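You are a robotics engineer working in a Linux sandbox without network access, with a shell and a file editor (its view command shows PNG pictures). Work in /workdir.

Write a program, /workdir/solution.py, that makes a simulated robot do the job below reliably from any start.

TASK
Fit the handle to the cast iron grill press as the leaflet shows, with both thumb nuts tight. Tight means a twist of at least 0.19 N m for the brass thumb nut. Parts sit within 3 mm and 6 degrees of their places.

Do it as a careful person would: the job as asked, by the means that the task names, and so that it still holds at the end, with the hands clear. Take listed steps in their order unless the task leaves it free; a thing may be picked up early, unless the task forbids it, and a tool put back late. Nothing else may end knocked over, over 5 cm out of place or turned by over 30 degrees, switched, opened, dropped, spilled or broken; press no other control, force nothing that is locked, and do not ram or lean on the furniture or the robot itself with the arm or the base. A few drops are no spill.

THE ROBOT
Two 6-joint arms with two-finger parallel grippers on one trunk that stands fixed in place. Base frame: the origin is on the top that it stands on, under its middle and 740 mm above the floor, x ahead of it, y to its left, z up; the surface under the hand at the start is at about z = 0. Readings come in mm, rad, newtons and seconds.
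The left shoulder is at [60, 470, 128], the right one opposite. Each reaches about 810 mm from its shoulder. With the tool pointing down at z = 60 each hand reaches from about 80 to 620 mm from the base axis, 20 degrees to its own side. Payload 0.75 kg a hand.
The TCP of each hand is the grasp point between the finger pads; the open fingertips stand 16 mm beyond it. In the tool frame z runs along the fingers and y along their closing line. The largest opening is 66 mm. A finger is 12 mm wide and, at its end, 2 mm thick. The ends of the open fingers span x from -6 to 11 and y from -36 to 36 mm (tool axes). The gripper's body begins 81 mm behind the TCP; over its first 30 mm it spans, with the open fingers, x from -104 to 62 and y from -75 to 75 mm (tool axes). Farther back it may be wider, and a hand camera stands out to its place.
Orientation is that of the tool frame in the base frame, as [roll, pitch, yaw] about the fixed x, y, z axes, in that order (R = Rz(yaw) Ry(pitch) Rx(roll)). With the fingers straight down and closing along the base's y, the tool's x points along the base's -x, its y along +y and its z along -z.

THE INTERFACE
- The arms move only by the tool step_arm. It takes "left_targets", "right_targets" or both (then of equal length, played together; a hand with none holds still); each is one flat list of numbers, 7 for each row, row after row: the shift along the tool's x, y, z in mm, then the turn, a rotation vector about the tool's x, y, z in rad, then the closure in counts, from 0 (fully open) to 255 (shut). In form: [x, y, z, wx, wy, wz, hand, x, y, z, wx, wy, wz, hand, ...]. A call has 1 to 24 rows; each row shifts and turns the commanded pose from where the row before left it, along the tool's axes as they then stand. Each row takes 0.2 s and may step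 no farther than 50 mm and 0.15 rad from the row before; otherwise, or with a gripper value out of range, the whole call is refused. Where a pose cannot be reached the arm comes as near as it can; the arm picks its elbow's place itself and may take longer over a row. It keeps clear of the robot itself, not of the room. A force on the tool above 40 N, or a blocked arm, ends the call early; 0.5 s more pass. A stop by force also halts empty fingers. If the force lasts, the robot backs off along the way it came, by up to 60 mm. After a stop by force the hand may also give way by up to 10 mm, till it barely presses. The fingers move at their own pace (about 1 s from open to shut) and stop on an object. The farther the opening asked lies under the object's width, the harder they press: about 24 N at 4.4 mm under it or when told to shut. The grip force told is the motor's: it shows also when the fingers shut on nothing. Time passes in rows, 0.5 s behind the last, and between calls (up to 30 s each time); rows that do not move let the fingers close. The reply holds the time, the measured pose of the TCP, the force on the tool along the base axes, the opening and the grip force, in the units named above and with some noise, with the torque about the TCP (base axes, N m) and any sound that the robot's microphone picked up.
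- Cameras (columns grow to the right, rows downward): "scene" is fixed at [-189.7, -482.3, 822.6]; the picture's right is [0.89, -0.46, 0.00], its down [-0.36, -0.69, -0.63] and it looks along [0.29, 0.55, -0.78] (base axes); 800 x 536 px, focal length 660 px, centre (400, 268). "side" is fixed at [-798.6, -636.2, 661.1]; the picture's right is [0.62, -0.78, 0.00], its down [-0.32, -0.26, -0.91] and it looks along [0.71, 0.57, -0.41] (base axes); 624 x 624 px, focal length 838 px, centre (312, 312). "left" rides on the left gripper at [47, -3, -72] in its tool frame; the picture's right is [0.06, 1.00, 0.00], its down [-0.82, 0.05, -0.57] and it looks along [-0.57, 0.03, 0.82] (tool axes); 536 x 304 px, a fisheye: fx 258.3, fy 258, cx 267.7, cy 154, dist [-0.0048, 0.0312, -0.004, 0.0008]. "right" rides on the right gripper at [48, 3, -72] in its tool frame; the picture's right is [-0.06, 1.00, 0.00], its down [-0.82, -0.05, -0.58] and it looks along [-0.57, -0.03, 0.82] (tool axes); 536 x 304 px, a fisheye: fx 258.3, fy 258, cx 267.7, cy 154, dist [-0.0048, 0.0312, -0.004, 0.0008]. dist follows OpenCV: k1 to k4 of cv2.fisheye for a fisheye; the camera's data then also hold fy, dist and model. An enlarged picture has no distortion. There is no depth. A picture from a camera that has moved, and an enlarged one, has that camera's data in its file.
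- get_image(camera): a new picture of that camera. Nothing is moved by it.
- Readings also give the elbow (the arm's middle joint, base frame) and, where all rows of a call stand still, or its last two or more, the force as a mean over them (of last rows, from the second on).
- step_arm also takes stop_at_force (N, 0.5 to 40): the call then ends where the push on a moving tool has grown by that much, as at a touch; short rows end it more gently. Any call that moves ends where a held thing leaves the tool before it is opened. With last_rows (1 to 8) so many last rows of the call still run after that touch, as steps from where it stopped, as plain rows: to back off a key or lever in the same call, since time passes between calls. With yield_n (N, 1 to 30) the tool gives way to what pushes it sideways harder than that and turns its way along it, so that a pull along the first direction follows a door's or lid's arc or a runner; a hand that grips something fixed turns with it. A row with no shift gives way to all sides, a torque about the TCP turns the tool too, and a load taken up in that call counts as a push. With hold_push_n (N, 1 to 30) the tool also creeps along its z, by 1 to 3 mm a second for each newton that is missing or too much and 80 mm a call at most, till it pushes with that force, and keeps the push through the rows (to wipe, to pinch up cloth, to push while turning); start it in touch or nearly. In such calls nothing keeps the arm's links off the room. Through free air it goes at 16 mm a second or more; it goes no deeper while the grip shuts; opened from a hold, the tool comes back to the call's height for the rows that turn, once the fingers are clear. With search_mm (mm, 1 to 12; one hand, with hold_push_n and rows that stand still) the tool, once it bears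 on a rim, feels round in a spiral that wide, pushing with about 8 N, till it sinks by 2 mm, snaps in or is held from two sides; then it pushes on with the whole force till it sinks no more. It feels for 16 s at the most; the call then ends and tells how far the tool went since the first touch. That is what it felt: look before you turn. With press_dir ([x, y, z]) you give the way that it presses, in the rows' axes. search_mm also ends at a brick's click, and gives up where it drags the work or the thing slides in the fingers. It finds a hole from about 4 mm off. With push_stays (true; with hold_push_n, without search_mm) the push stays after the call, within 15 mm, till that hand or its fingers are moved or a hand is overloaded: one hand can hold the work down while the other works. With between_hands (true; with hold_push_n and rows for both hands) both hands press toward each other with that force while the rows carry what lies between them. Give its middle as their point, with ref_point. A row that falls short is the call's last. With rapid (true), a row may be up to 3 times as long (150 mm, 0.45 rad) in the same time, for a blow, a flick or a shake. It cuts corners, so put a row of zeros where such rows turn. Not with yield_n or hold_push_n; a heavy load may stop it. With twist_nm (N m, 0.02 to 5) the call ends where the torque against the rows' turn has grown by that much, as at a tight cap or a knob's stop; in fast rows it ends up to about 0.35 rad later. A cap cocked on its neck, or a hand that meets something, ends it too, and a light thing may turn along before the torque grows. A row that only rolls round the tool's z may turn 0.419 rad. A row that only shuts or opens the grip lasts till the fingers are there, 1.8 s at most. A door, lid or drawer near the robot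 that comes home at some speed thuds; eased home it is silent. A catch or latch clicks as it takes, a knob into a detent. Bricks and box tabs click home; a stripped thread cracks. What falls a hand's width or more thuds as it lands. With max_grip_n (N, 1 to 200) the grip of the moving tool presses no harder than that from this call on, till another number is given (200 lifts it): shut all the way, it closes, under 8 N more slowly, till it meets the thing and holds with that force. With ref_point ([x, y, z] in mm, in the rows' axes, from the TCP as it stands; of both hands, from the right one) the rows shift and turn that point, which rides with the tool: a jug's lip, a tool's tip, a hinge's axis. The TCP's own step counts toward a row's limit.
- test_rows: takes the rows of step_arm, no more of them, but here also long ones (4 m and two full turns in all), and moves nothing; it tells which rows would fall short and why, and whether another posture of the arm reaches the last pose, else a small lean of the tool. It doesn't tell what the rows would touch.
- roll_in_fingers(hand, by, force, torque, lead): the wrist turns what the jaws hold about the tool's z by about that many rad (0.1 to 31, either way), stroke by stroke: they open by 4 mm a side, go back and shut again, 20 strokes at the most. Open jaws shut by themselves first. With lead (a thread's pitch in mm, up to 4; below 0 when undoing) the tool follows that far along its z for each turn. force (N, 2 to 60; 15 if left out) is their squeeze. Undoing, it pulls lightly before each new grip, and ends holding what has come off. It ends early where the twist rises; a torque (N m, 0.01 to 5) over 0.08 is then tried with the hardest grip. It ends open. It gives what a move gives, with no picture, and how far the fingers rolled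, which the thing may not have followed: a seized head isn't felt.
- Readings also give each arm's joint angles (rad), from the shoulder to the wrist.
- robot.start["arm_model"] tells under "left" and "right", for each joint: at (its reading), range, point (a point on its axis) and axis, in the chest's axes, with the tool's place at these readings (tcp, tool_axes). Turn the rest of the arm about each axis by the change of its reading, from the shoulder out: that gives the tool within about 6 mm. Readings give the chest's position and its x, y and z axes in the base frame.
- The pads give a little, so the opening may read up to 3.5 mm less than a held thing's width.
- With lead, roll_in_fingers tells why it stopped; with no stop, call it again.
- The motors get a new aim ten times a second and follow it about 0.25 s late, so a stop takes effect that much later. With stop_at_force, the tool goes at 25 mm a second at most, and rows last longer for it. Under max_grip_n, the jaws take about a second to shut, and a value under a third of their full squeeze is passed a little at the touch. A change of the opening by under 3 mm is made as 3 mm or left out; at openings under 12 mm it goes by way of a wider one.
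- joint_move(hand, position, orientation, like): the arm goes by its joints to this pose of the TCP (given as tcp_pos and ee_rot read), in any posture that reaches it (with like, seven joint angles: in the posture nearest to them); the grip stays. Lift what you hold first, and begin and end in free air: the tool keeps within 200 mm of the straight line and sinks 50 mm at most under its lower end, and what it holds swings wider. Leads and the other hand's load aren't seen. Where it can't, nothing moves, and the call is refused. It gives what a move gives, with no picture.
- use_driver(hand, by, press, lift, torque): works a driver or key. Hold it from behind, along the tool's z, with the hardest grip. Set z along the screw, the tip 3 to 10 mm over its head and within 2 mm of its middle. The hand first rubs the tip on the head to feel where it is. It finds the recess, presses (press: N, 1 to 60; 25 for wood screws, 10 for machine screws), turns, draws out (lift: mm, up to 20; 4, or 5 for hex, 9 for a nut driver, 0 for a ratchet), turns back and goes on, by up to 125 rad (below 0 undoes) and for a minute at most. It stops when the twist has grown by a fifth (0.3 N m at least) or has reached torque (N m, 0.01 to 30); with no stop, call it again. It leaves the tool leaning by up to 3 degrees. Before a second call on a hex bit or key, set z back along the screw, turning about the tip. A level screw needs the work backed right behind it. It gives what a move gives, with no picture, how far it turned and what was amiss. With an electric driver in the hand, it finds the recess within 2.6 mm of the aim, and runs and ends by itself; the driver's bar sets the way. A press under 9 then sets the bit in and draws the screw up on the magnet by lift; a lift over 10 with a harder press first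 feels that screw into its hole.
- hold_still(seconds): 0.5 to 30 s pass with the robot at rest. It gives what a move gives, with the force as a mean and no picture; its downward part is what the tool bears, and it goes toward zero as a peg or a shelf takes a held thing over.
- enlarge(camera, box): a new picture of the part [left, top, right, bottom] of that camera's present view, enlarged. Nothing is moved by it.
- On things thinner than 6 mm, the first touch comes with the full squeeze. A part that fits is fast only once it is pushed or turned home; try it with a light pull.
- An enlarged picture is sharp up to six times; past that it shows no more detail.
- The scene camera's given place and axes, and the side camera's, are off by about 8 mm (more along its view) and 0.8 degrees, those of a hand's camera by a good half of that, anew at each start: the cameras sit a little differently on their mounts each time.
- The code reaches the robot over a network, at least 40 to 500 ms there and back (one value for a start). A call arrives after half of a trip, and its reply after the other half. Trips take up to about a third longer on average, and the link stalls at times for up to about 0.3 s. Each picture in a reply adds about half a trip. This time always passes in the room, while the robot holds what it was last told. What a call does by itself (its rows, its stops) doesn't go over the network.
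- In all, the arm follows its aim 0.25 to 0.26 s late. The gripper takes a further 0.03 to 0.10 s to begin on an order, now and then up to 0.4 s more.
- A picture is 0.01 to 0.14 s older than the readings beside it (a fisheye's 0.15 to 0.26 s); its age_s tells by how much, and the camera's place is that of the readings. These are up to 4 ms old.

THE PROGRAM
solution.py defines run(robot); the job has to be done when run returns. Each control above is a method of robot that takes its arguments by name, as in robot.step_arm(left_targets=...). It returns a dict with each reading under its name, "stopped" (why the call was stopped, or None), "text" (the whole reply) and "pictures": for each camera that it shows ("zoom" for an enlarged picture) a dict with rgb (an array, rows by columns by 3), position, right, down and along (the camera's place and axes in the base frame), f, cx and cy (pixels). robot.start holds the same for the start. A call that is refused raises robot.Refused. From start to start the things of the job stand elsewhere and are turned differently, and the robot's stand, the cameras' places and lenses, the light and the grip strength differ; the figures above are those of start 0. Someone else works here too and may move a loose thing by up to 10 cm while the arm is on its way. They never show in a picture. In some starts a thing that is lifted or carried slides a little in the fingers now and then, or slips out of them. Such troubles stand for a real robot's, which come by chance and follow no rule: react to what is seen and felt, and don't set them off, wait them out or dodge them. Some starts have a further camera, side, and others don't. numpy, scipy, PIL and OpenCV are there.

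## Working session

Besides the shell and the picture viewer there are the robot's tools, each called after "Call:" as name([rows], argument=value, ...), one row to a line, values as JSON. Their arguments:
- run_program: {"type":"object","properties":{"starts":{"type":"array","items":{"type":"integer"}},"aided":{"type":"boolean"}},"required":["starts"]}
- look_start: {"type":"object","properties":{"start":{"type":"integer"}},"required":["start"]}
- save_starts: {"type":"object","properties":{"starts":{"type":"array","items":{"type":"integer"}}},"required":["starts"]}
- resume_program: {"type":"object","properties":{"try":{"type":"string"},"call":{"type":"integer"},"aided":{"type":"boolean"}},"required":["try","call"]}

Start 0 reads:
time_s: 0.0
left_tcp_pos: [339.6, 96.1, 234.1]
left_ee_rot: [3.124, -0.014, 3.134]
left_force: [-0.2, 0.2, -0.8]
left_torque: [0.07, 0.02, 0.0]
left_finger_gap: 66.1
left_grasp_force: 0.2
left_joint angles: [0.929, 0.421, 0.0, 0.96, 0.002, 1.784, 0.922]
left_elbow: [166.0, 328.0, 377.9]
right_tcp_pos: [303.8, -179.5, 236.1]
right_ee_rot: [-3.126, -0.014, -3.134]
right_force: [0.2, -0.7, -0.4]
right_torque: [0.03, -0.03, -0.05]
right_finger_gap: 66.1
right_grasp_force: 0.0
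right_joint angles: [0.873, 0.08, 0.0, 1.445, 0.002, 1.637, 0.864]
right_elbow: [114.0, -405.9, 422.0]
chest position: [0.1, 0.0, 128.1]
chest axes: [[1.0, 0.0, 0.0], [0.0, 1.0, 0.0], [0.0, 0.0, 1.0]]
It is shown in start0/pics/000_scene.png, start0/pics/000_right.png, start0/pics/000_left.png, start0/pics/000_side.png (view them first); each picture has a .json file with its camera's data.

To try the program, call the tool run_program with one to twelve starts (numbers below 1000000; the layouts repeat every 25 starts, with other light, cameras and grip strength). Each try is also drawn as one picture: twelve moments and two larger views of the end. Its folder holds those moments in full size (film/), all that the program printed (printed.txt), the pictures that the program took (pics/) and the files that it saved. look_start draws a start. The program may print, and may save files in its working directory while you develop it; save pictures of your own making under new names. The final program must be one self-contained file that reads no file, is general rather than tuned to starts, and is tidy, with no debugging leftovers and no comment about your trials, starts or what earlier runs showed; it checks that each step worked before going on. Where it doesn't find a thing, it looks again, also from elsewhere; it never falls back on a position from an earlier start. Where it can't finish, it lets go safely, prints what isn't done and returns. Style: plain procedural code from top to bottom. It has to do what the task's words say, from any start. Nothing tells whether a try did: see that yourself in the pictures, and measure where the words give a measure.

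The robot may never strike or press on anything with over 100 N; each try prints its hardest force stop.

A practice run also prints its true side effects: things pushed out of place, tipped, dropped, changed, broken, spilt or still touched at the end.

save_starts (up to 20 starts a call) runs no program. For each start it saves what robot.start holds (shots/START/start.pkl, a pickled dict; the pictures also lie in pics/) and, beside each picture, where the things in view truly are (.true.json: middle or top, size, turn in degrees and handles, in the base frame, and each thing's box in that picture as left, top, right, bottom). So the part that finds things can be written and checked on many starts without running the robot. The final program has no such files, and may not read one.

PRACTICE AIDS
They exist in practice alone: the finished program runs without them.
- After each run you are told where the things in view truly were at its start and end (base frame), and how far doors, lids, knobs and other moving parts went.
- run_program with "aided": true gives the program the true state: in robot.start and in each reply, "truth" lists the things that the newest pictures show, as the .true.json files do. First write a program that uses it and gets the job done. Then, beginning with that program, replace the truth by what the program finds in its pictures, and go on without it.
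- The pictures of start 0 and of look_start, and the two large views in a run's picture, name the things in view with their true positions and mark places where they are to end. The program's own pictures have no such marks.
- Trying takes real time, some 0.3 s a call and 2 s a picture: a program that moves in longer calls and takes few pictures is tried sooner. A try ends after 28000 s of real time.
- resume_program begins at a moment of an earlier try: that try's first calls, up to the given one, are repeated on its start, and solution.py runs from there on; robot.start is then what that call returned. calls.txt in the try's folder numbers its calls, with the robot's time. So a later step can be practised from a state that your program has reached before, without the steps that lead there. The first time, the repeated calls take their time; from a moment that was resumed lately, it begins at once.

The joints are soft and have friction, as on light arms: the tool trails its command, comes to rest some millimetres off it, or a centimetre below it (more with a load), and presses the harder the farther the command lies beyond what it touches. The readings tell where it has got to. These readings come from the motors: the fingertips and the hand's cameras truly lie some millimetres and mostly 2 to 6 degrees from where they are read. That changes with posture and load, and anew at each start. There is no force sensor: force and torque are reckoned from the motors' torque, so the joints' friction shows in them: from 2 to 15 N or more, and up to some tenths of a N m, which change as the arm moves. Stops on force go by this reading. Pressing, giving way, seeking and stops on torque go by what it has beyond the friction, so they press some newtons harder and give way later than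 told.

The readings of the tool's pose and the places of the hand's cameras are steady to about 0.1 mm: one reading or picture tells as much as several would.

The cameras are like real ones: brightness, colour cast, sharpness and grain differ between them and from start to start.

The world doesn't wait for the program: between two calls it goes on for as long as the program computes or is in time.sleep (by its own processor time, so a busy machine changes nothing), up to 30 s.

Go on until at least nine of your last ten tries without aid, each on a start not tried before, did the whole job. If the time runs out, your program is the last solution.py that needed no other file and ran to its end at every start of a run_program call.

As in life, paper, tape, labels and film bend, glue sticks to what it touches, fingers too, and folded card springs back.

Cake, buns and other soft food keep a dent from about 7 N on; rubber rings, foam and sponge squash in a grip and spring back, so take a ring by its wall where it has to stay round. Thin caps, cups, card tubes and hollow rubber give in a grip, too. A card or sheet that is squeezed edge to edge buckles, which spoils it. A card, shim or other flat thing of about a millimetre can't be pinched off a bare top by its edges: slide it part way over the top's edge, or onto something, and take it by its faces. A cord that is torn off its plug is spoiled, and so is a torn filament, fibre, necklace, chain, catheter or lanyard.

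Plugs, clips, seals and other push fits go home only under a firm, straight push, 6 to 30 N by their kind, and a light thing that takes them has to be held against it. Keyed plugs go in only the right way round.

```bash
cd /workdir; ls -laR . | head -50; nproc; free -g; python3 -c "import cv2, scipy, numpy; print(cv2.__version__, scipy.__version__, numpy.__version__)"; pip list 2>/dev/null
```

```text
.:
total 16
drwxr-xr-x  4 agent agent 4096 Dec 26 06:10 .
drwxr-xr-x 22 root  root  4096 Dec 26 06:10 ..
drwxr-xr-x  2 agent agent 4096 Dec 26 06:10 pics
drwxr-xr-x  3 agent agent 4096 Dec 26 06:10 start0

./pics:
total 8
drwxr-xr-x 2 agent agent 4096 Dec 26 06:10 .
drwxr-xr-x 4 agent agent 4096 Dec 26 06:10 ..

./start0:
total 12
drwxr-xr-x 3 agent agent 4096 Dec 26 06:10 .
drwxr-xr-x 4 agent agent 4096 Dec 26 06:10 ..
drwxr-xr-x 2 agent agent 4096 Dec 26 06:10 pics

./start0/pics:
total 1560
drwxr-xr-x 2 agent agent   4096 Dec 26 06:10 .
drwxr-xr-x 3 agent agent   4096 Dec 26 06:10 ..
-rw-r--r-- 1 agent agent    269 Jan  1  1970 000_left.json
-rw-r--r-- 1 agent agent 227180 Jan  1  1970 000_left.png
-rw-r--r-- 1 agent agent    273 Jan  1  1970 000_right.json
-rw-r--r-- 1 agent agent 244362 Jan  1  1970 000_right.png
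-rw-r--r-- 1 agent agent    197 Jan  1  1970 000_scene.json
-rw-r--r-- 1 agent agent 593068 Jan  1  1970 000_scene.png
-rw-r--r-- 1 agent agent    197 Jan  1  1970 000_side.json
-rw-r--r-- 1 agent agent 502869 Jan  1  1970 000_side.png
2
               total        used        free      shared  buff/cache   available
Mem:               3           0           3           0           0           3
Swap:              0           0           0
4.12.0 1.16.1 2.3.5
```

View /workdir/start0/pics/000_scene.png

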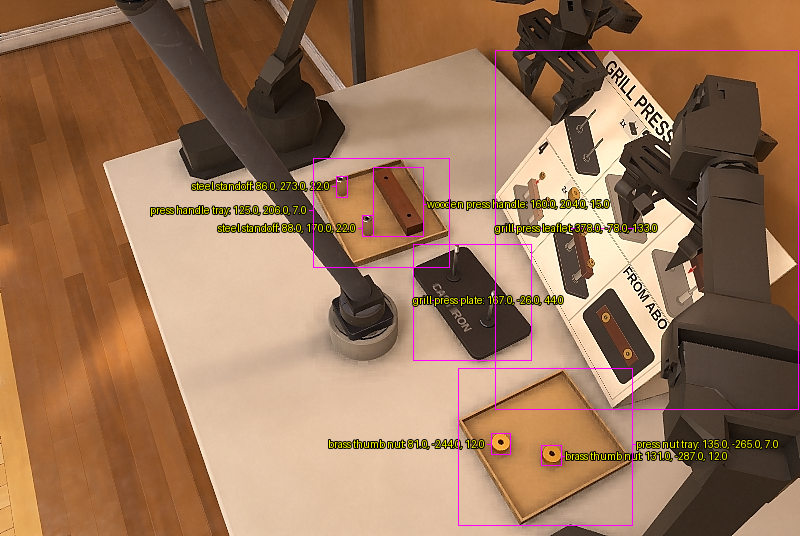

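View /workdir/start0/pics/000_right.png

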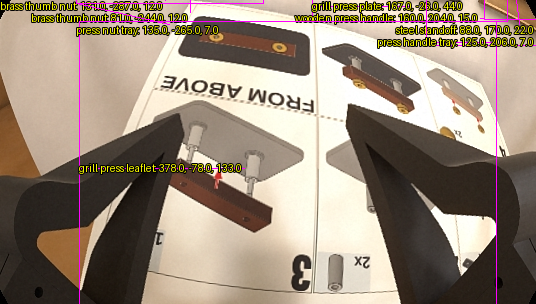

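View /workdir/start0/pics/000_left.png

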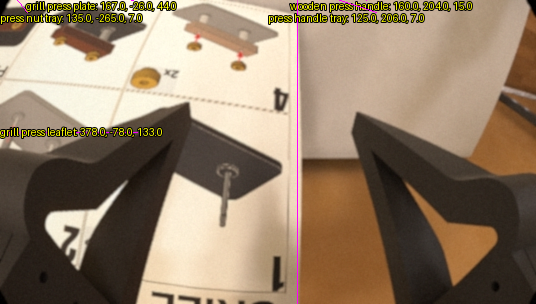

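View /workdir/start0/pics/000_side.png

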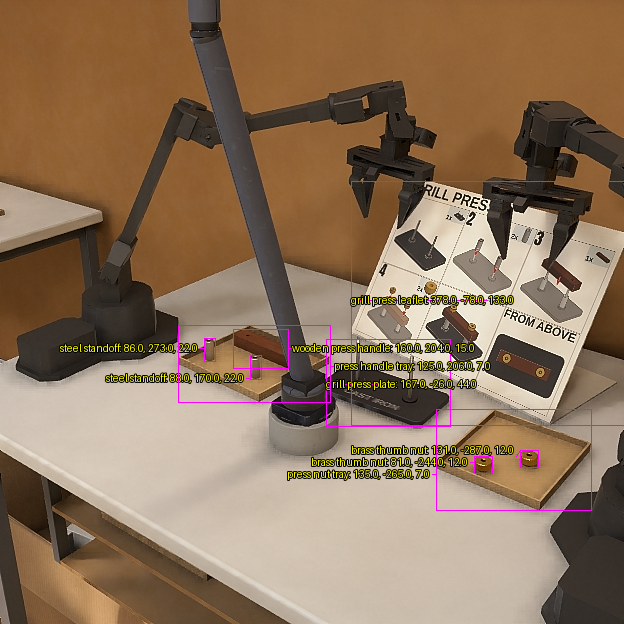

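Call:
save_starts(starts=[0,1,2,3,4,5,6,7,8,9,10,11,12,13,14,15,16,17,18,19])

```text
shots/0: start.pkl, pics/000_scene.true.json, pics/000_right.true.json, pics/000_left.true.json, pics/000_side.true.json
shots/1: start.pkl, pics/000_scene.true.json, pics/000_right.true.json, pics/000_left.true.json, pics/000_side.true.json
shots/2: start.pkl, pics/000_scene.true.json, pics/000_right.true.json, pics/000_left.true.json, pics/000_side.true.json
shots/3: start.pkl, pics/000_scene.true.json, pics/000_right.true.json, pics/000_left.true.json, pics/000_side.true.json
shots/4: start.pkl, pics/000_scene.true.json, pics/000_right.true.json, pics/000_left.true.json, pics/000_side.true.json
shots/5: start.pkl, pics/000_scene.true.json, pics/000_right.true.json, pics/000_left.true.json, pics/000_side.true.json
shots/6: start.pkl, pics/000_scene.true.json, pics/000_right.true.json, pics/000_left.true.json, pics/000_side.true.json
shots/7: start.pkl, pics/000_scene.true.json, pics/000_right.true.json, pics/000_left.true.json, pics/000_side.true.json
shots/8: start.pkl, pics/000_scene.true.json, pics/000_right.true.json, pics/000_left.true.json, pics/000_side.true.json
shots/9: start.pkl, pics/000_scene.true.json, pics/000_right.true.json, pics/000_left.true.json, pics/000_side.true.json
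shots/10: start.pkl, pics/000_scene.true.json, pics/000_right.true.json, pics/000_left.true.json, pics/000_side.true.json
shots/11: start.pkl, pics/000_scene.true.json, pics/000_right.true.json, pics/000_left.true.json, pics/000_side.true.json
shots/12: start.pkl, pics/000_scene.true.json, pics/000_right.true.json, pics/000_left.true.json, pics/000_side.true.json
shots/13: start.pkl, pics/000_scene.true.json, pics/000_right.true.json, pics/000_left.true.json, pics/000_side.true.json
shots/14: start.pkl, pics/000_scene.true.json, pics/000_right.true.json, pics/000_left.true.json, pics/000_side.true.json
shots/15: start.pkl, pics/000_scene.true.json, pics/000_right.true.json, pics/000_left.true.json, pics/000_side.true.json
shots/16: start.pkl, pics/000_scene.true.json, pics/000_right.true.json, pics/000_left.true.json, pics/000_side.true.json
shots/17: start.pkl, pics/000_scene.true.json, pics/000_right.true.json, pics/000_left.true.json, pics/000_side.true.json
shots/18: start.pkl, pics/000_scene.true.json, pics/000_right.true.json, pics/000_left.true.json, pics/000_side.true.json
shots/19: start.pkl, pics/000_scene.true.json, pics/000_right.true.json, pics/000_left.true.json, pics/000_side.true.json
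```

```bash
cd /workdir; cat start0/pics/*.json; ls -R shots | head -40; cat shots/0/pics/*scene*.true.json
```

```text
{"position": [293.5, 92.3, 306.4], "right": [-0.0539, 0.9984, 0.0172], "down": [0.8256, 0.0349, 0.5632], "along": [0.5617, 0.0446, -0.8261], "f": 258.3, "cx": 267.7, "cy": 154.0, "fy": 258.0, "dist": [-0.0048, 0.0312, -0.004, 0.0008], "model": "fisheye", "age_s": 0.21}{"position": [257.5, -175.7, 307.6], "right": [0.0524, 0.9985, -0.0174], "down": [0.8253, -0.0335, 0.5637], "along": [0.5623, -0.0439, -0.8257], "f": 258.3, "cx": 267.7, "cy": 154.0, "fy": 258.0, "dist": [-0.0048, 0.0312, -0.004, 0.0008], "model": "fisheye", "age_s": 0.21}{"position": [-189.7, -482.3, 822.6], "right": [0.8855, -0.4646, 0.0], "down": [-0.3622, -0.6905, -0.6261], "along": [0.2909, 0.5545, -0.7797], "f": 659.5, "cx": 400.0, "cy": 268.0, "age_s": 0.121}{"position": [-798.6, -636.2, 661.1], "right": [0.6213, -0.7836, 0.0], "down": [-0.3247, -0.2575, -0.9101], "along": [0.7131, 0.5655, -0.4144], "f": 838.0, "cx": 312.0, "cy": 312.0, "age_s": 0.103}shots:
0
1
10
11
12
13
14
15
16
17
18
19
2
3
4
5
6
7
8
9

shots/0:
pics
start.pkl

shots/0/pics:
000_left.json
000_left.png
000_left.true.json
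000_right.json
000_right.png
000_right.true.json
000_scene.json
000_scene.png
000_scene.true.json
000_side.json
000_side.png
000_side.true.json

{"time_s": 0.0, "things": [{"name": "grill press plate", "centre": [167.0, -26.0, 44.0], "size": [190.0, 104.0, 87.0], "yaw": -88.0, "tilt": 0, "foot_top_z": [0.0, 87.0], "box": [413, 244, 531, 360]}, {"name": "wooden press handle", "centre": [160.0, 204.0, 15.0], "size": [144.0, 30.0, 22.0], "yaw": -93.0, "tilt": 0, "foot_top_z": [4.0, 26.0], "box": [373, 167, 423, 236]}, {"name": "steel standoff", "centre": [86.0, 273.0, 22.0], "size": [16.0, 15.0, 36.0], "yaw": 25.0, "tilt": 0, "foot_top_z": [4.0, 40.0], "box": [336, 176, 347, 197]}, {"name": "steel standoff", "centre": [88.0, 170.0, 22.0], "size": [16.0, 15.0, 36.0], "yaw": -93.0, "tilt": 0, "foot_top_z": [4.0, 40.0], "box": [362, 215, 373, 236]}, {"name": "brass thumb nut", "centre": [131.0, -287.0, 12.0], "size": [24.0, 23.0, 15.0], "yaw": 113.0, "tilt": 0, "foot_top_z": [4.0, 19.0], "box": [541, 445, 561, 465]}, {"name": "brass thumb nut", "centre": [81.0, -244.0, 12.0], "size": [24.0, 23.0, 15.0], "yaw": -180.0, "tilt": 0, "foot_top_z": [4.0, 19.0], "box": [491, 433, 510, 454]}, {"name": "grill press leaflet", "centre": [378.0, -78.0, 133.0], "size": [420.0, 193.0, 265.0], "yaw": -100.0, "tilt": 0, "foot_top_z": [0.0, 265.0], "box": [495, 50, 798, 409]}, {"name": "press nut tray", "centre": [135.0, -265.0, 7.0], "size": [150.0, 170.0, 14.0], "yaw": -90.0, "tilt": 0, "foot_top_z": [0.0, 14.0], "box": [458, 368, 632, 525]}, {"name": "press handle tray", "centre": [125.0, 206.0, 7.0], "size": [190.0, 170.0, 14.0], "yaw": -93.0, "tilt": 0, "foot_top_z": [0.0, 14.0], "box": [313, 158, 449, 267]}]}
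```

Call:
save_starts(starts=[20,21,22,23,24,25,26,27,28,29,30,31,32,33,34,35,36,37,38,39])

```text
shots/20: start.pkl, pics/000_scene.true.json, pics/000_right.true.json, pics/000_left.true.json, pics/000_side.true.json
shots/21: start.pkl, pics/000_scene.true.json, pics/000_right.true.json, pics/000_left.true.json, pics/000_side.true.json
shots/22: start.pkl, pics/000_scene.true.json, pics/000_right.true.json, pics/000_left.true.json, pics/000_side.true.json
shots/23: start.pkl, pics/000_scene.true.json, pics/000_right.true.json, pics/000_left.true.json, pics/000_side.true.json
shots/24: start.pkl, pics/000_scene.true.json, pics/000_right.true.json, pics/000_left.true.json, pics/000_side.true.json
shots/25: start.pkl, pics/000_scene.true.json, pics/000_right.true.json, pics/000_left.true.json, pics/000_side.true.json
shots/26: start.pkl, pics/000_scene.true.json, pics/000_right.true.json, pics/000_left.true.json, pics/000_side.true.json
shots/27: start.pkl, pics/000_scene.true.json, pics/000_right.true.json, pics/000_left.true.json, pics/000_side.true.json
shots/28: start.pkl, pics/000_scene.true.json, pics/000_right.true.json, pics/000_left.true.json, pics/000_side.true.json
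shots/29: start.pkl, pics/000_scene.true.json, pics/000_right.true.json, pics/000_left.true.json, pics/000_side.true.json
shots/30: start.pkl, pics/000_scene.true.json, pics/000_right.true.json, pics/000_left.true.json, pics/000_side.true.json
shots/31: start.pkl, pics/000_scene.true.json, pics/000_right.true.json, pics/000_left.true.json, pics/000_side.true.json
shots/32: start.pkl, pics/000_scene.true.json, pics/000_right.true.json, pics/000_left.true.json, pics/000_side.true.json
shots/33: start.pkl, pics/000_scene.true.json, pics/000_right.true.json, pics/000_left.true.json, pics/000_side.true.json
shots/34: start.pkl, pics/000_scene.true.json, pics/000_right.true.json, pics/000_left.true.json, pics/000_side.true.json
shots/35: start.pkl, pics/000_scene.true.json, pics/000_right.true.json, pics/000_left.true.json, pics/000_side.true.json
shots/36: start.pkl, pics/000_scene.true.json, pics/000_right.true.json, pics/000_left.true.json, pics/000_side.true.json
shots/37: start.pkl, pics/000_scene.true.json, pics/000_right.true.json, pics/000_left.true.json, pics/000_side.true.json
shots/38: start.pkl, pics/000_scene.true.json, pics/000_right.true.json, pics/000_left.true.json, pics/000_side.true.json
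shots/39: start.pkl, pics/000_scene.true.json, pics/000_right.true.json, pics/000_left.true.json, pics/000_side.true.json
```

```bash
cd /workdir; cat > show_truth.py <<'E'
import json,glob,pickle,sys
for s in range(40):
    try: st=pickle.load(open(f'shots/{s}/start.pkl','rb'))
    except: continue
    T={}
    for f in glob.glob(f'shots/{s}/pics/*.true.json'):
        for t in json.load(open(f))['things']:
            T[(t['name'],tuple(t['centre']))]=t
    print(s,list(st['pictures']),st['pictures']['scene']['position'],st['left_tcp_pos'],st['right_tcp_pos'])
    print('    ',' | '.join(f"{k[0].split()[-1]} {[int(v) for v in t['centre']]} {int(t['yaw'])}"+(f" {[int(v) for v in t['size']]}" if k[0].split()[-1] in('plate','handle') else '') for k,t in sorted(T.items())))
E
python3 show_truth.py | head -52; python3 -c "
import pickle
st=pickle.load(open('shots/0/start.pkl','rb'))
for k,v in st.items():
    if k!='pictures': print(k,v)
print({k:v for k,v in st['pictures']['left'].items() if k!='rgb'})
"
```

```text
0 ['scene', 'right', 'left', 'side'] [-189.7 -482.3  822.6] [339.6, 96.1, 234.1] [303.8, -179.5, 236.1]
     nut [81, -244, 12] -180 | nut [131, -287, 12] 113 | leaflet [378, -78, 133] -100 | plate [167, -26, 44] -88 [190, 104, 87] | tray [125, 206, 7] -93 | tray [135, -265, 7] -90 | standoff [86, 273, 22] 25 | standoff [88, 170, 22] -93 | handle [160, 204, 15] -93 [144, 30, 22]
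1 ['scene', 'right', 'left', 'side'] [-389.2 -732.4  943.7] [284.0, 52.5, 278.1] [331.3, -254.4, 237.7]
     nut [77, -226, 12] -66 | nut [122, -273, 12] 89 | leaflet [381, 2, 133] -87 | plate [193, -34, 44] -93 [190, 104, 87] | tray [135, 185, 7] -90 | tray [135, -265, 7] -90 | standoff [127, 126, 22] 118 | standoff [230, 111, 18] -17 | handle [128, 215, 15] 169 [144, 30, 22]
2 ['scene', 'right', 'left', 'side'] [-179.9  567.5  712.6] [336.5, 107.5, 234.6] [317.8, -152.7, 236.1]
     nut [79, -230, 12] -72 | nut [126, -262, 12] -109 | leaflet [377, -12, 133] -95 | plate [137, -47, 44] -89 [190, 104, 87] | tray [129, 182, 7] -94 | tray [135, -265, 7] -90 | standoff [101, 207, 22] 24 | standoff [107, 267, 22] -154 | handle [164, 180, 15] -94 [144, 30, 22]
3 ['scene', 'right', 'left', 'side'] [-379.4 -533.4  668. ] [347.5, 53.2, 233.2] [326.3, -303.8, 316.3]
     nut [143, -314, 12] -159 | nut [205, -262, 12] 177 | leaflet [358, 3, 133] -87 | plate [137, -65, 44] -80 [190, 104, 87] | tray [135, 202, 7] -88 | tray [137, -268, 7] -96 | standoff [64, 236, 22] 167 | standoff [193, 101, 18] -142 | handle [170, 203, 15] -88 [144, 30, 22]
4 ['scene', 'right', 'left', 'side'] [-273.   431.4  731.8] [325.6, 136.2, 234.9] [317.6, -152.9, 235.9]
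     nut [145, -178, 12] -25 | nut [147, -223, 12] 41 | leaflet [332, -6, 133] -94 | plate [118, -16, 44] -91 [190, 104, 87] | tray [68, 227, 7] -90 | tray [85, -215, 7] -90 | standoff [-3, 155, 22] 148 | standoff [163, 210, 18] -28 | handle [103, 227, 15] -90 [144, 30, 22]
5 ['scene', 'right', 'left', 'side'] [-403.5  588.7 1097.1] [306.9, 176.2, 268.5] [266.9, -109.0, 287.8]
     nut [99, -246, 12] 68 | nut [198, -244, 12] 178 | leaflet [384, -76, 133] -87 | plate [142, 24, 44] -91 [190, 104, 87] | tray [135, 235, 7] -90 | tray [157, -219, 7] -98 | standoff [77, 210, 22] 150 | standoff [123, 233, 22] 105 | handle [170, 235, 15] -90 [144, 30, 22]
6 ['scene', 'right', 'left', 'side'] [-270.3 -399.9  808.7] [348.8, 51.9, 233.8] [347.5, -231.8, 236.2]
     nut [169, -287, 12] -150 | nut [174, -216, 12] 128 | leaflet [352, -103, 133] -93 | plate [131, -61, 44] -84 [190, 104, 87] | tray [143, 204, 7] -91 | tray [129, -268, 7] -87 | standoff [131, 285, 22] 114 | standoff [163, 81, 18] -33 | handle [178, 204, 15] -91 [144, 30, 22]
7 ['scene', 'right', 'left', 'side'] [-189.7 -437.1  811.4] [345.8, 69.2, 234.5] [310.6, -167.7, 276.1]
     nut [67, -298, 12] -29 | nut [183, -205, 12] -20 | leaflet [390, -113, 133] -94 | plate [165, -45, 44] -65 [190, 104, 87] | tray [151, 181, 7] -88 | tray [130, -258, 7] -98 | standoff [55, 191, 18] -90 | standoff [96, 289, 18] 116 | handle [186, 182, 15] -88 [144, 30, 22]
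8 ['scene', 'right', 'left', 'side'] [-196.3  656.2  576.6] [346.0, 69.4, 233.9] [310.2, -281.5, 271.6]
     nut [131, -271, 12] -138 | nut [195, -277, 12] -177 | leaflet [342, -75, 133] -91 | plate [148, -47, 44] -106 [190, 104, 87] | tray [131, 187, 7] -87 | tray [122, -261, 7] -80 | standoff [87, 291, 18] 102 | standoff [90, 191, 22] -87 | handle [166, 189, 15] -87 [144, 30, 22]
9 ['scene', 'right', 'left', 'side'] [-214.1  464.6  848.8] [317.5, 155.1, 235.6] [319.1, -149.5, 235.4]
     nut [147, -263, 12] -89 | nut [157, -213, 12] -133 | leaflet [383, -172, 133] -85 | plate [167, -32, 44] -95 [190, 104, 87] | tray [135, 185, 7] -90 | tray [142, -269, 7] -88 | standoff [63, 289, 18] 165 | standoff [107, 265, 22] -106 | handle [170, 185, 15] -90 [144, 30, 22]
10 ['scene', 'right', 'left', 'side'] [-242.7  472.   750.5] [334.7, 109.8, 235.5] [302.0, -182.7, 257.9]
     nut [69, -233, 12] -36 | nut [168, -271, 12] 134 | leaflet [388, -146, 133] -82 | plate [179, -51, 44] -79 [190, 104, 87] | tray [123, 188, 7] -76 | tray [135, -265, 7] -90 | standoff [40, 213, 22] 160 | standoff [197, 279, 18] -69 | handle [150, 209, 15] -62 [144, 30, 22]
11 ['scene', 'right', 'left', 'side'] [-225.9  438.4  789.3] [287.8, 7.2, 233.7] [310.0, -280.9, 237.4]
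     nut [114, -314, 12] 174 | nut [178, -293, 12] 108 | leaflet [374, -52, 133] -85 | plate [138, -72, 44] -97 [190, 104, 87] | tray [125, 183, 7] -82 | tray [135, -265, 7] -90 | standoff [93, 262, 22] 44 | standoff [96, 105, 22] 128 | handle [159, 187, 15] -82 [144, 30, 22]
12 ['scene', 'right', 'left', 'side'] [-349.  -659.2  962. ] [280.2, 69.7, 265.2] [280.2, -216.4, 299.3]
     nut [127, -264, 12] -128 | nut [204, -217, 12] -179 | leaflet [439, -43, 133] -89 | plate [208, -57, 44] -71 [190, 104, 87] | tray [171, 185, 7] -86 | tray [182, -268, 7] -95 | standoff [143, 100, 22] -176 | standoff [278, 163, 18] 174 | handle [206, 188, 15] -86 [144, 30, 22]
13 ['scene', 'right', 'left', 'side'] [-229.4 -607.5  634.7] [287.1, 31.4, 261.9] [333.5, -252.3, 266.5]
     nut [107, -292, 12] 173 | nut [223, -290, 12] -41 | leaflet [365, 17, 133] -88 | plate [144, -50, 44] -86 [190, 104, 87] | tray [135, 185, 7] -90 | tray [155, -257, 7] -95 | standoff [83, 130, 22] 77 | standoff [88, 190, 22] 151 | handle [170, 185, 15] -90 [144, 30, 22]
14 ['scene', 'right', 'left', 'side'] [-499.3  779.1  793.9] [340.5, 92.0, 235.6] [284.0, -211.1, 322.0]
     nut [164, -213, 12] 37 | nut [197, -298, 12] -46 | leaflet [391, -37, 133] -91 | plate [175, -40, 44] -119 [190, 104, 87] | tray [125, 209, 7] -95 | tray [132, -267, 7] -89 | standoff [50, 206, 22] -155 | standoff [96, 205, 22] 113 | handle [126, 250, 15] -2 [144, 30, 22]
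15 ['scene', 'right', 'left', 'side'] [-225.5  637.   860.4] [395.4, 468.5, 253.8] [374.9, -334.4, 260.6]
     nut [117, -210, 12] 22 | nut [166, -283, 12] -57 | leaflet [376, 12, 133] -89 | plate [140, -68, 44] -80 [190, 104, 87] | tray [129, -269, 7] -87 | standoff [40, 126, 18] -104 | standoff [77, 187, 22] 42 | handle [165, 163, 15] 100 [144, 30, 22]
16 ['scene', 'right', 'left', 'side'] [-253.7  468.6  742.3] [284.7, 49.7, 278.5] [331.9, -255.0, 236.5]
     nut [152, -230, 12] -112 | nut [208, -304, 12] -49 | leaflet [408, -131, 133] -85 | plate [177, -34, 44] -80 [190, 104, 87] | tray [187, 190, 7] -87 | tray [185, -265, 7] -90 | standoff [115, 154, 22] -106 | standoff [178, 210, 22] 13 | handle [222, 192, 15] -87 [144, 30, 22]
17 ['scene', 'right', 'left', 'side'] [-288.1 -330.1  772.9] [341.6, 85.7, 235.1] [310.2, -169.3, 281.6]
     nut [250, -249, 12] -100 | nut [302, -219, 12] -136 | leaflet [479, -163, 133] -100 | plate [263, -32, 44] 91 [190, 104, 87] | tray [238, 186, 7] -90 | tray [235, -265, 7] -90 | standoff [185, 103, 22] -46 | standoff [206, 229, 22] 56 | handle [302, 168, 15] -92 [144, 30, 22]
18 ['scene', 'right', 'left', 'side'] [-257.2 -507.8  858.4] [395.9, 468.4, 265.8] [289.5, -384.1, 273.2]
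     nut [135, -231, 12] -137 | nut [165, -308, 12] 28 | leaflet [391, -105, 133] -84 | plate [147, -53, 44] -113 [190, 104, 87] | tray [155, -254, 7] -90 | standoff [69, 269, 22] -100 | standoff [120, 111, 22] -61 | handle [170, 185, 15] -90 [144, 30, 22]
19 ['scene', 'right', 'left', 'side'] [-332.1 -580.2  712.4] [395.8, 469.0, 267.2] [367.1, -338.2, 272.9]
     nut [175, -323, 12] -120 | nut [204, -275, 12] 75 | leaflet [378, -91, 133] -79 | plate [131, -44, 44] -101 [190, 104, 87] | tray [135, -265, 7] -90 | standoff [55, 282, 22] 151 | standoff [119, 183, 22] 96 | handle [156, 198, 15] -91 [144, 30, 22]
20 ['scene', 'right', 'left', 'side'] [-441.8  802.5 1117.5] [396.6, 471.4, 294.9] [296.4, -389.0, 302.7]
     nut [153, -249, 12] 100 | nut [207, -237, 12] -76 | plate [143, -55, 44] -94 [190, 104, 87] | tray [138, -256, 7] -93 | standoff [69, 120, 22] 111 | standoff [125, 259, 22] -24 | handle [170, 185, 15] -90 [144, 30, 22]
21 ['scene', 'right', 'left', 'side'] [-131.6  494.1  818.8] [327.9, 132.1, 236.1] [301.3, -184.2, 237.9]
     nut [19, -220, 12] 121 | nut [120, -239, 12] -69 | leaflet [330, 37, 133] -93 | plate [138, -9, 44] 84 [190, 104, 87] | tray [85, 235, 7] -90 | tray [85, -215, 7] -90 | standoff [25, 234, 22] -177 | standoff [68, 176, 22] 8 | handle [120, 235, 15] -90 [144, 30, 22]
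22 ['scene', 'right', 'left', 'side'] [-207.   607.   663.8] [286.9, 20.5, 233.8] [332.0, -308.2, 277.8]
     nut [53, -192, 12] 8 | nut [154, -274, 12] 54 | leaflet [383, -1, 133] -85 | plate [146, -53, 44] -84 [190, 104, 87] | tray [126, 179, 7] -98 | tray [122, -250, 7] -91 | standoff [59, 233, 22] -103 | standoff [208, 251, 22] 179 | handle [160, 174, 15] -98 [144, 30, 22]
23 ['scene', 'right', 'left', 'side'] [-188.5 -467.2  916. ] [350.4, 48.4, 238.4] [381.8, -424.6, 258.8]
     nut [161, -293, 12] 115 | nut [182, -224, 12] 90 | leaflet [390, -103, 133] -89 | plate [185, -58, 44] 71 [190, 104, 87] | tray [128, 190, 7] -103 | tray [135, -266, 7] -86 | standoff [76, 287, 22] -152 | standoff [129, 178, 22] 54 | handle [182, 196, 15] 76 [144, 30, 22]
24 ['scene', 'right', 'left', 'side'] [-414.  -551.2  708.5] [347.9, 56.4, 235.2] [391.1, -360.0, 280.5]
     nut [74, -250, 12] 156 | nut [124, -213, 12] 162 | leaflet [390, -41, 133] -88 | plate [174, -55, 44] -119 [190, 104, 87] | tray [116, 210, 7] -87 | tray [135, -265, 7] -90 | standoff [47, 158, 22] 103 | standoff [54, 256, 22] 38 | handle [151, 212, 15] -87 [144, 30, 22]
25 ['scene', 'right', 'left', 'side'] [-176.8 -433.3  857.9] [282.8, 57.1, 262.4] [315.9, -156.7, 235.7]
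     nut [81, -244, 12] -180 | nut [131, -287, 12] 113 | leaflet [378, -78, 133] -100 | plate [167, -26, 44] -88 [190, 104, 87] | tray [125, 206, 7] -93 | tray [135, -265, 7] -90 | standoff [86, 273, 22] 25 | standoff [88, 170, 22] -93 | handle [160, 204, 15] -93 [144, 30, 22]
stopped None
text time_s: 0.0
left_tcp_pos: [339.6, 96.1, 234.1]
left_ee_rot: [3.124, -0.014, 3.134]
left_force: [-0.2, 0.2, -0.8]
left_torque: [0.07, 0.02, 0.0]
left_finger_gap: 66.1
left_grasp_force: 0.2
left_joint angles: [0.929, 0.421, 0.0, 0.96, 0.002, 1.784, 0.922]
left_elbow: [166.0, 328.0, 377.9]
right_tcp_pos: [303.8, -179.5, 236.1]
right_ee_rot: [-3.126, -0.014, -3.134]
right_force: [0.2, -0.7, -0.4]
right_torque: [0.03, -0.03, -0.05]
right_finger_gap: 66.1
right_grasp_force: 0.0
right_joint angles: [0.873, 0.08, 0.0, 1.445, 0.002, 1.637, 0.864]
right_elbow: [114.0, -405.9, 422.0]
chest position: [0.1, 0.0, 128.1]
chest axes: [[1.0, 0.0, 0.0], [0.0, 1.0, 0.0], [0.0, 0.0, 1.0]]
time_s 0.0
left_tcp_pos [339.6, 96.1, 234.1]
left_ee_rot [3.124, -0.014, 3.134]
left_force [-0.2, 0.2, -0.8]
left_torque [0.07, 0.02, 0.0]
left_finger_gap 66.1
left_grasp_force 0.2
left_joint angles [0.929, 0.421, 0.0, 0.96, 0.002, 1.784, 0.922]
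left_elbow [166.0, 328.0, 377.9]
right_tcp_pos [303.8, -179.5, 236.1]
right_ee_rot [-3.126, -0.014, -3.134]
right_force [0.2, -0.7, -0.4]
right_torque [0.03, -0.03, -0.05]
right_finger_gap 66.1
right_grasp_force 0.0
right_joint angles [0.873, 0.08, 0.0, 1.445, 0.002, 1.637, 0.864]
right_elbow [114.0, -405.9, 422.0]
chest position [0.1, 0.0, 128.1]
chest axes [[1.0, 0.0, 0.0], [0.0, 1.0, 0.0], [0.0, 0.0, 1.0]]
arm_model {'left': {'at': [0.92852, 0.42097, 0.0, 0.96028, 0.00157, 1.78338, 0.92171], 'range': [[-3.05433, 3.05433], [-1.81514, 1.22173], [0.0, 0.0], [0.03491, 3.10669], [-3.05433, 3.05433], [-1.8326, 2.19911], [-3.05433, 3.05433]], 'point': [[60.0, 470.0, -48.0], [60.0, 470.0, 0.0], [60.0, 470.0, 0.0], [166.0, 328.3, 249.5], [283.6, 171.0, 287.2], [342.5, 92.4, 306.0], [340.9, 94.2, 201.3]], 'axis': [[0.0, 0.0, -1.0], [0.8007, 0.599, 0.0], [0.0, 0.0, 0.0], [0.8007, 0.599, 0.0], [-0.5883, 0.7864, -0.1884], [0.8009, 0.5988, -0.0015], [0.015, -0.0176, 0.9997]], 'slides': [False, False, False, False, False, False, False], 'tcp': [339.6, 95.9, 106.4], 'tool_axes': [[-0.9999, 0.0062, 0.0143], [0.0064, 0.9998, 0.0175], [-0.0142, 0.0176, -0.9997]]}, 'right': {'at': [0.87214, 0.08046, 0.0, 1.44496, 0.00105, 1.63712, 0.86446], 'range': [[-3.05433, 3.05433], [-1.81514, 1.22173], [0.0, 0.0], [0.03491, 3.10669], [-3.05433, 3.05433], [-1.8326, 2.19911], [-3.05433, 3.05433]], 'point': [[60.0, -470.0, -48.0], [60.0, -470.0, 0.0], [60.0, -470.0, 0.0], [113.7, -406.1, 294.3], [242.2, -253.1, 303.3], [306.5, -176.6, 307.8], [305.0, -178.2, 203.1]], 'axis': [[0.0, 0.0, 1.0], [-0.7657, 0.6432, 0.0], [0.0, 0.0, 0.0], [-0.7657, 0.6432, 0.0], [0.6426, 0.7649, 0.0452], [-0.7657, 0.6432, 0.0011], [-0.0144, -0.0155, -0.9998]], 'slides': [False, False, False, False, False, False, False], 'tcp':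 [303.7, -179.7, 108.1], 'tool_axes': [[-0.9999, -0.0068, 0.0137], [-0.007, 0.9999, -0.0154], [-0.0136, -0.0155, -0.9998]]}}
{'position': array([293.5,  92.3, 306.4]), 'right': array([-0.0539,  0.9984,  0.0172]), 'down': array([0.8256, 0.0349, 0.5632]), 'along': array([ 0.5617,  0.0446, -0.8261]), 'f': 258.3, 'cx': 267.7, 'cy': 154.0, 'fy': 258.0, 'dist': array([-0.0048,  0.0312, -0.004 ,  0.0008]), 'model': 'fisheye', 'age_s': 0.21}
```

```bash
cd /workdir; python3 - <<'E'
from PIL import Image
for name,ss in (('a',range(0,9)),('b',range(9,18)),('c',range(18,27))):
    W=Image.new('RGB',(2400,1608))
    for i,s in enumerate(ss):
        im=Image.open(f'shots/{s}/pics/000_scene.png')
        W.paste(im,((i%3)*800,(i//3)*536))
    W.resize((1800,1206),Image.LANCZOS).save(f'/tmp/scenes_{name}.png')
E
```

```text
(no output)
```

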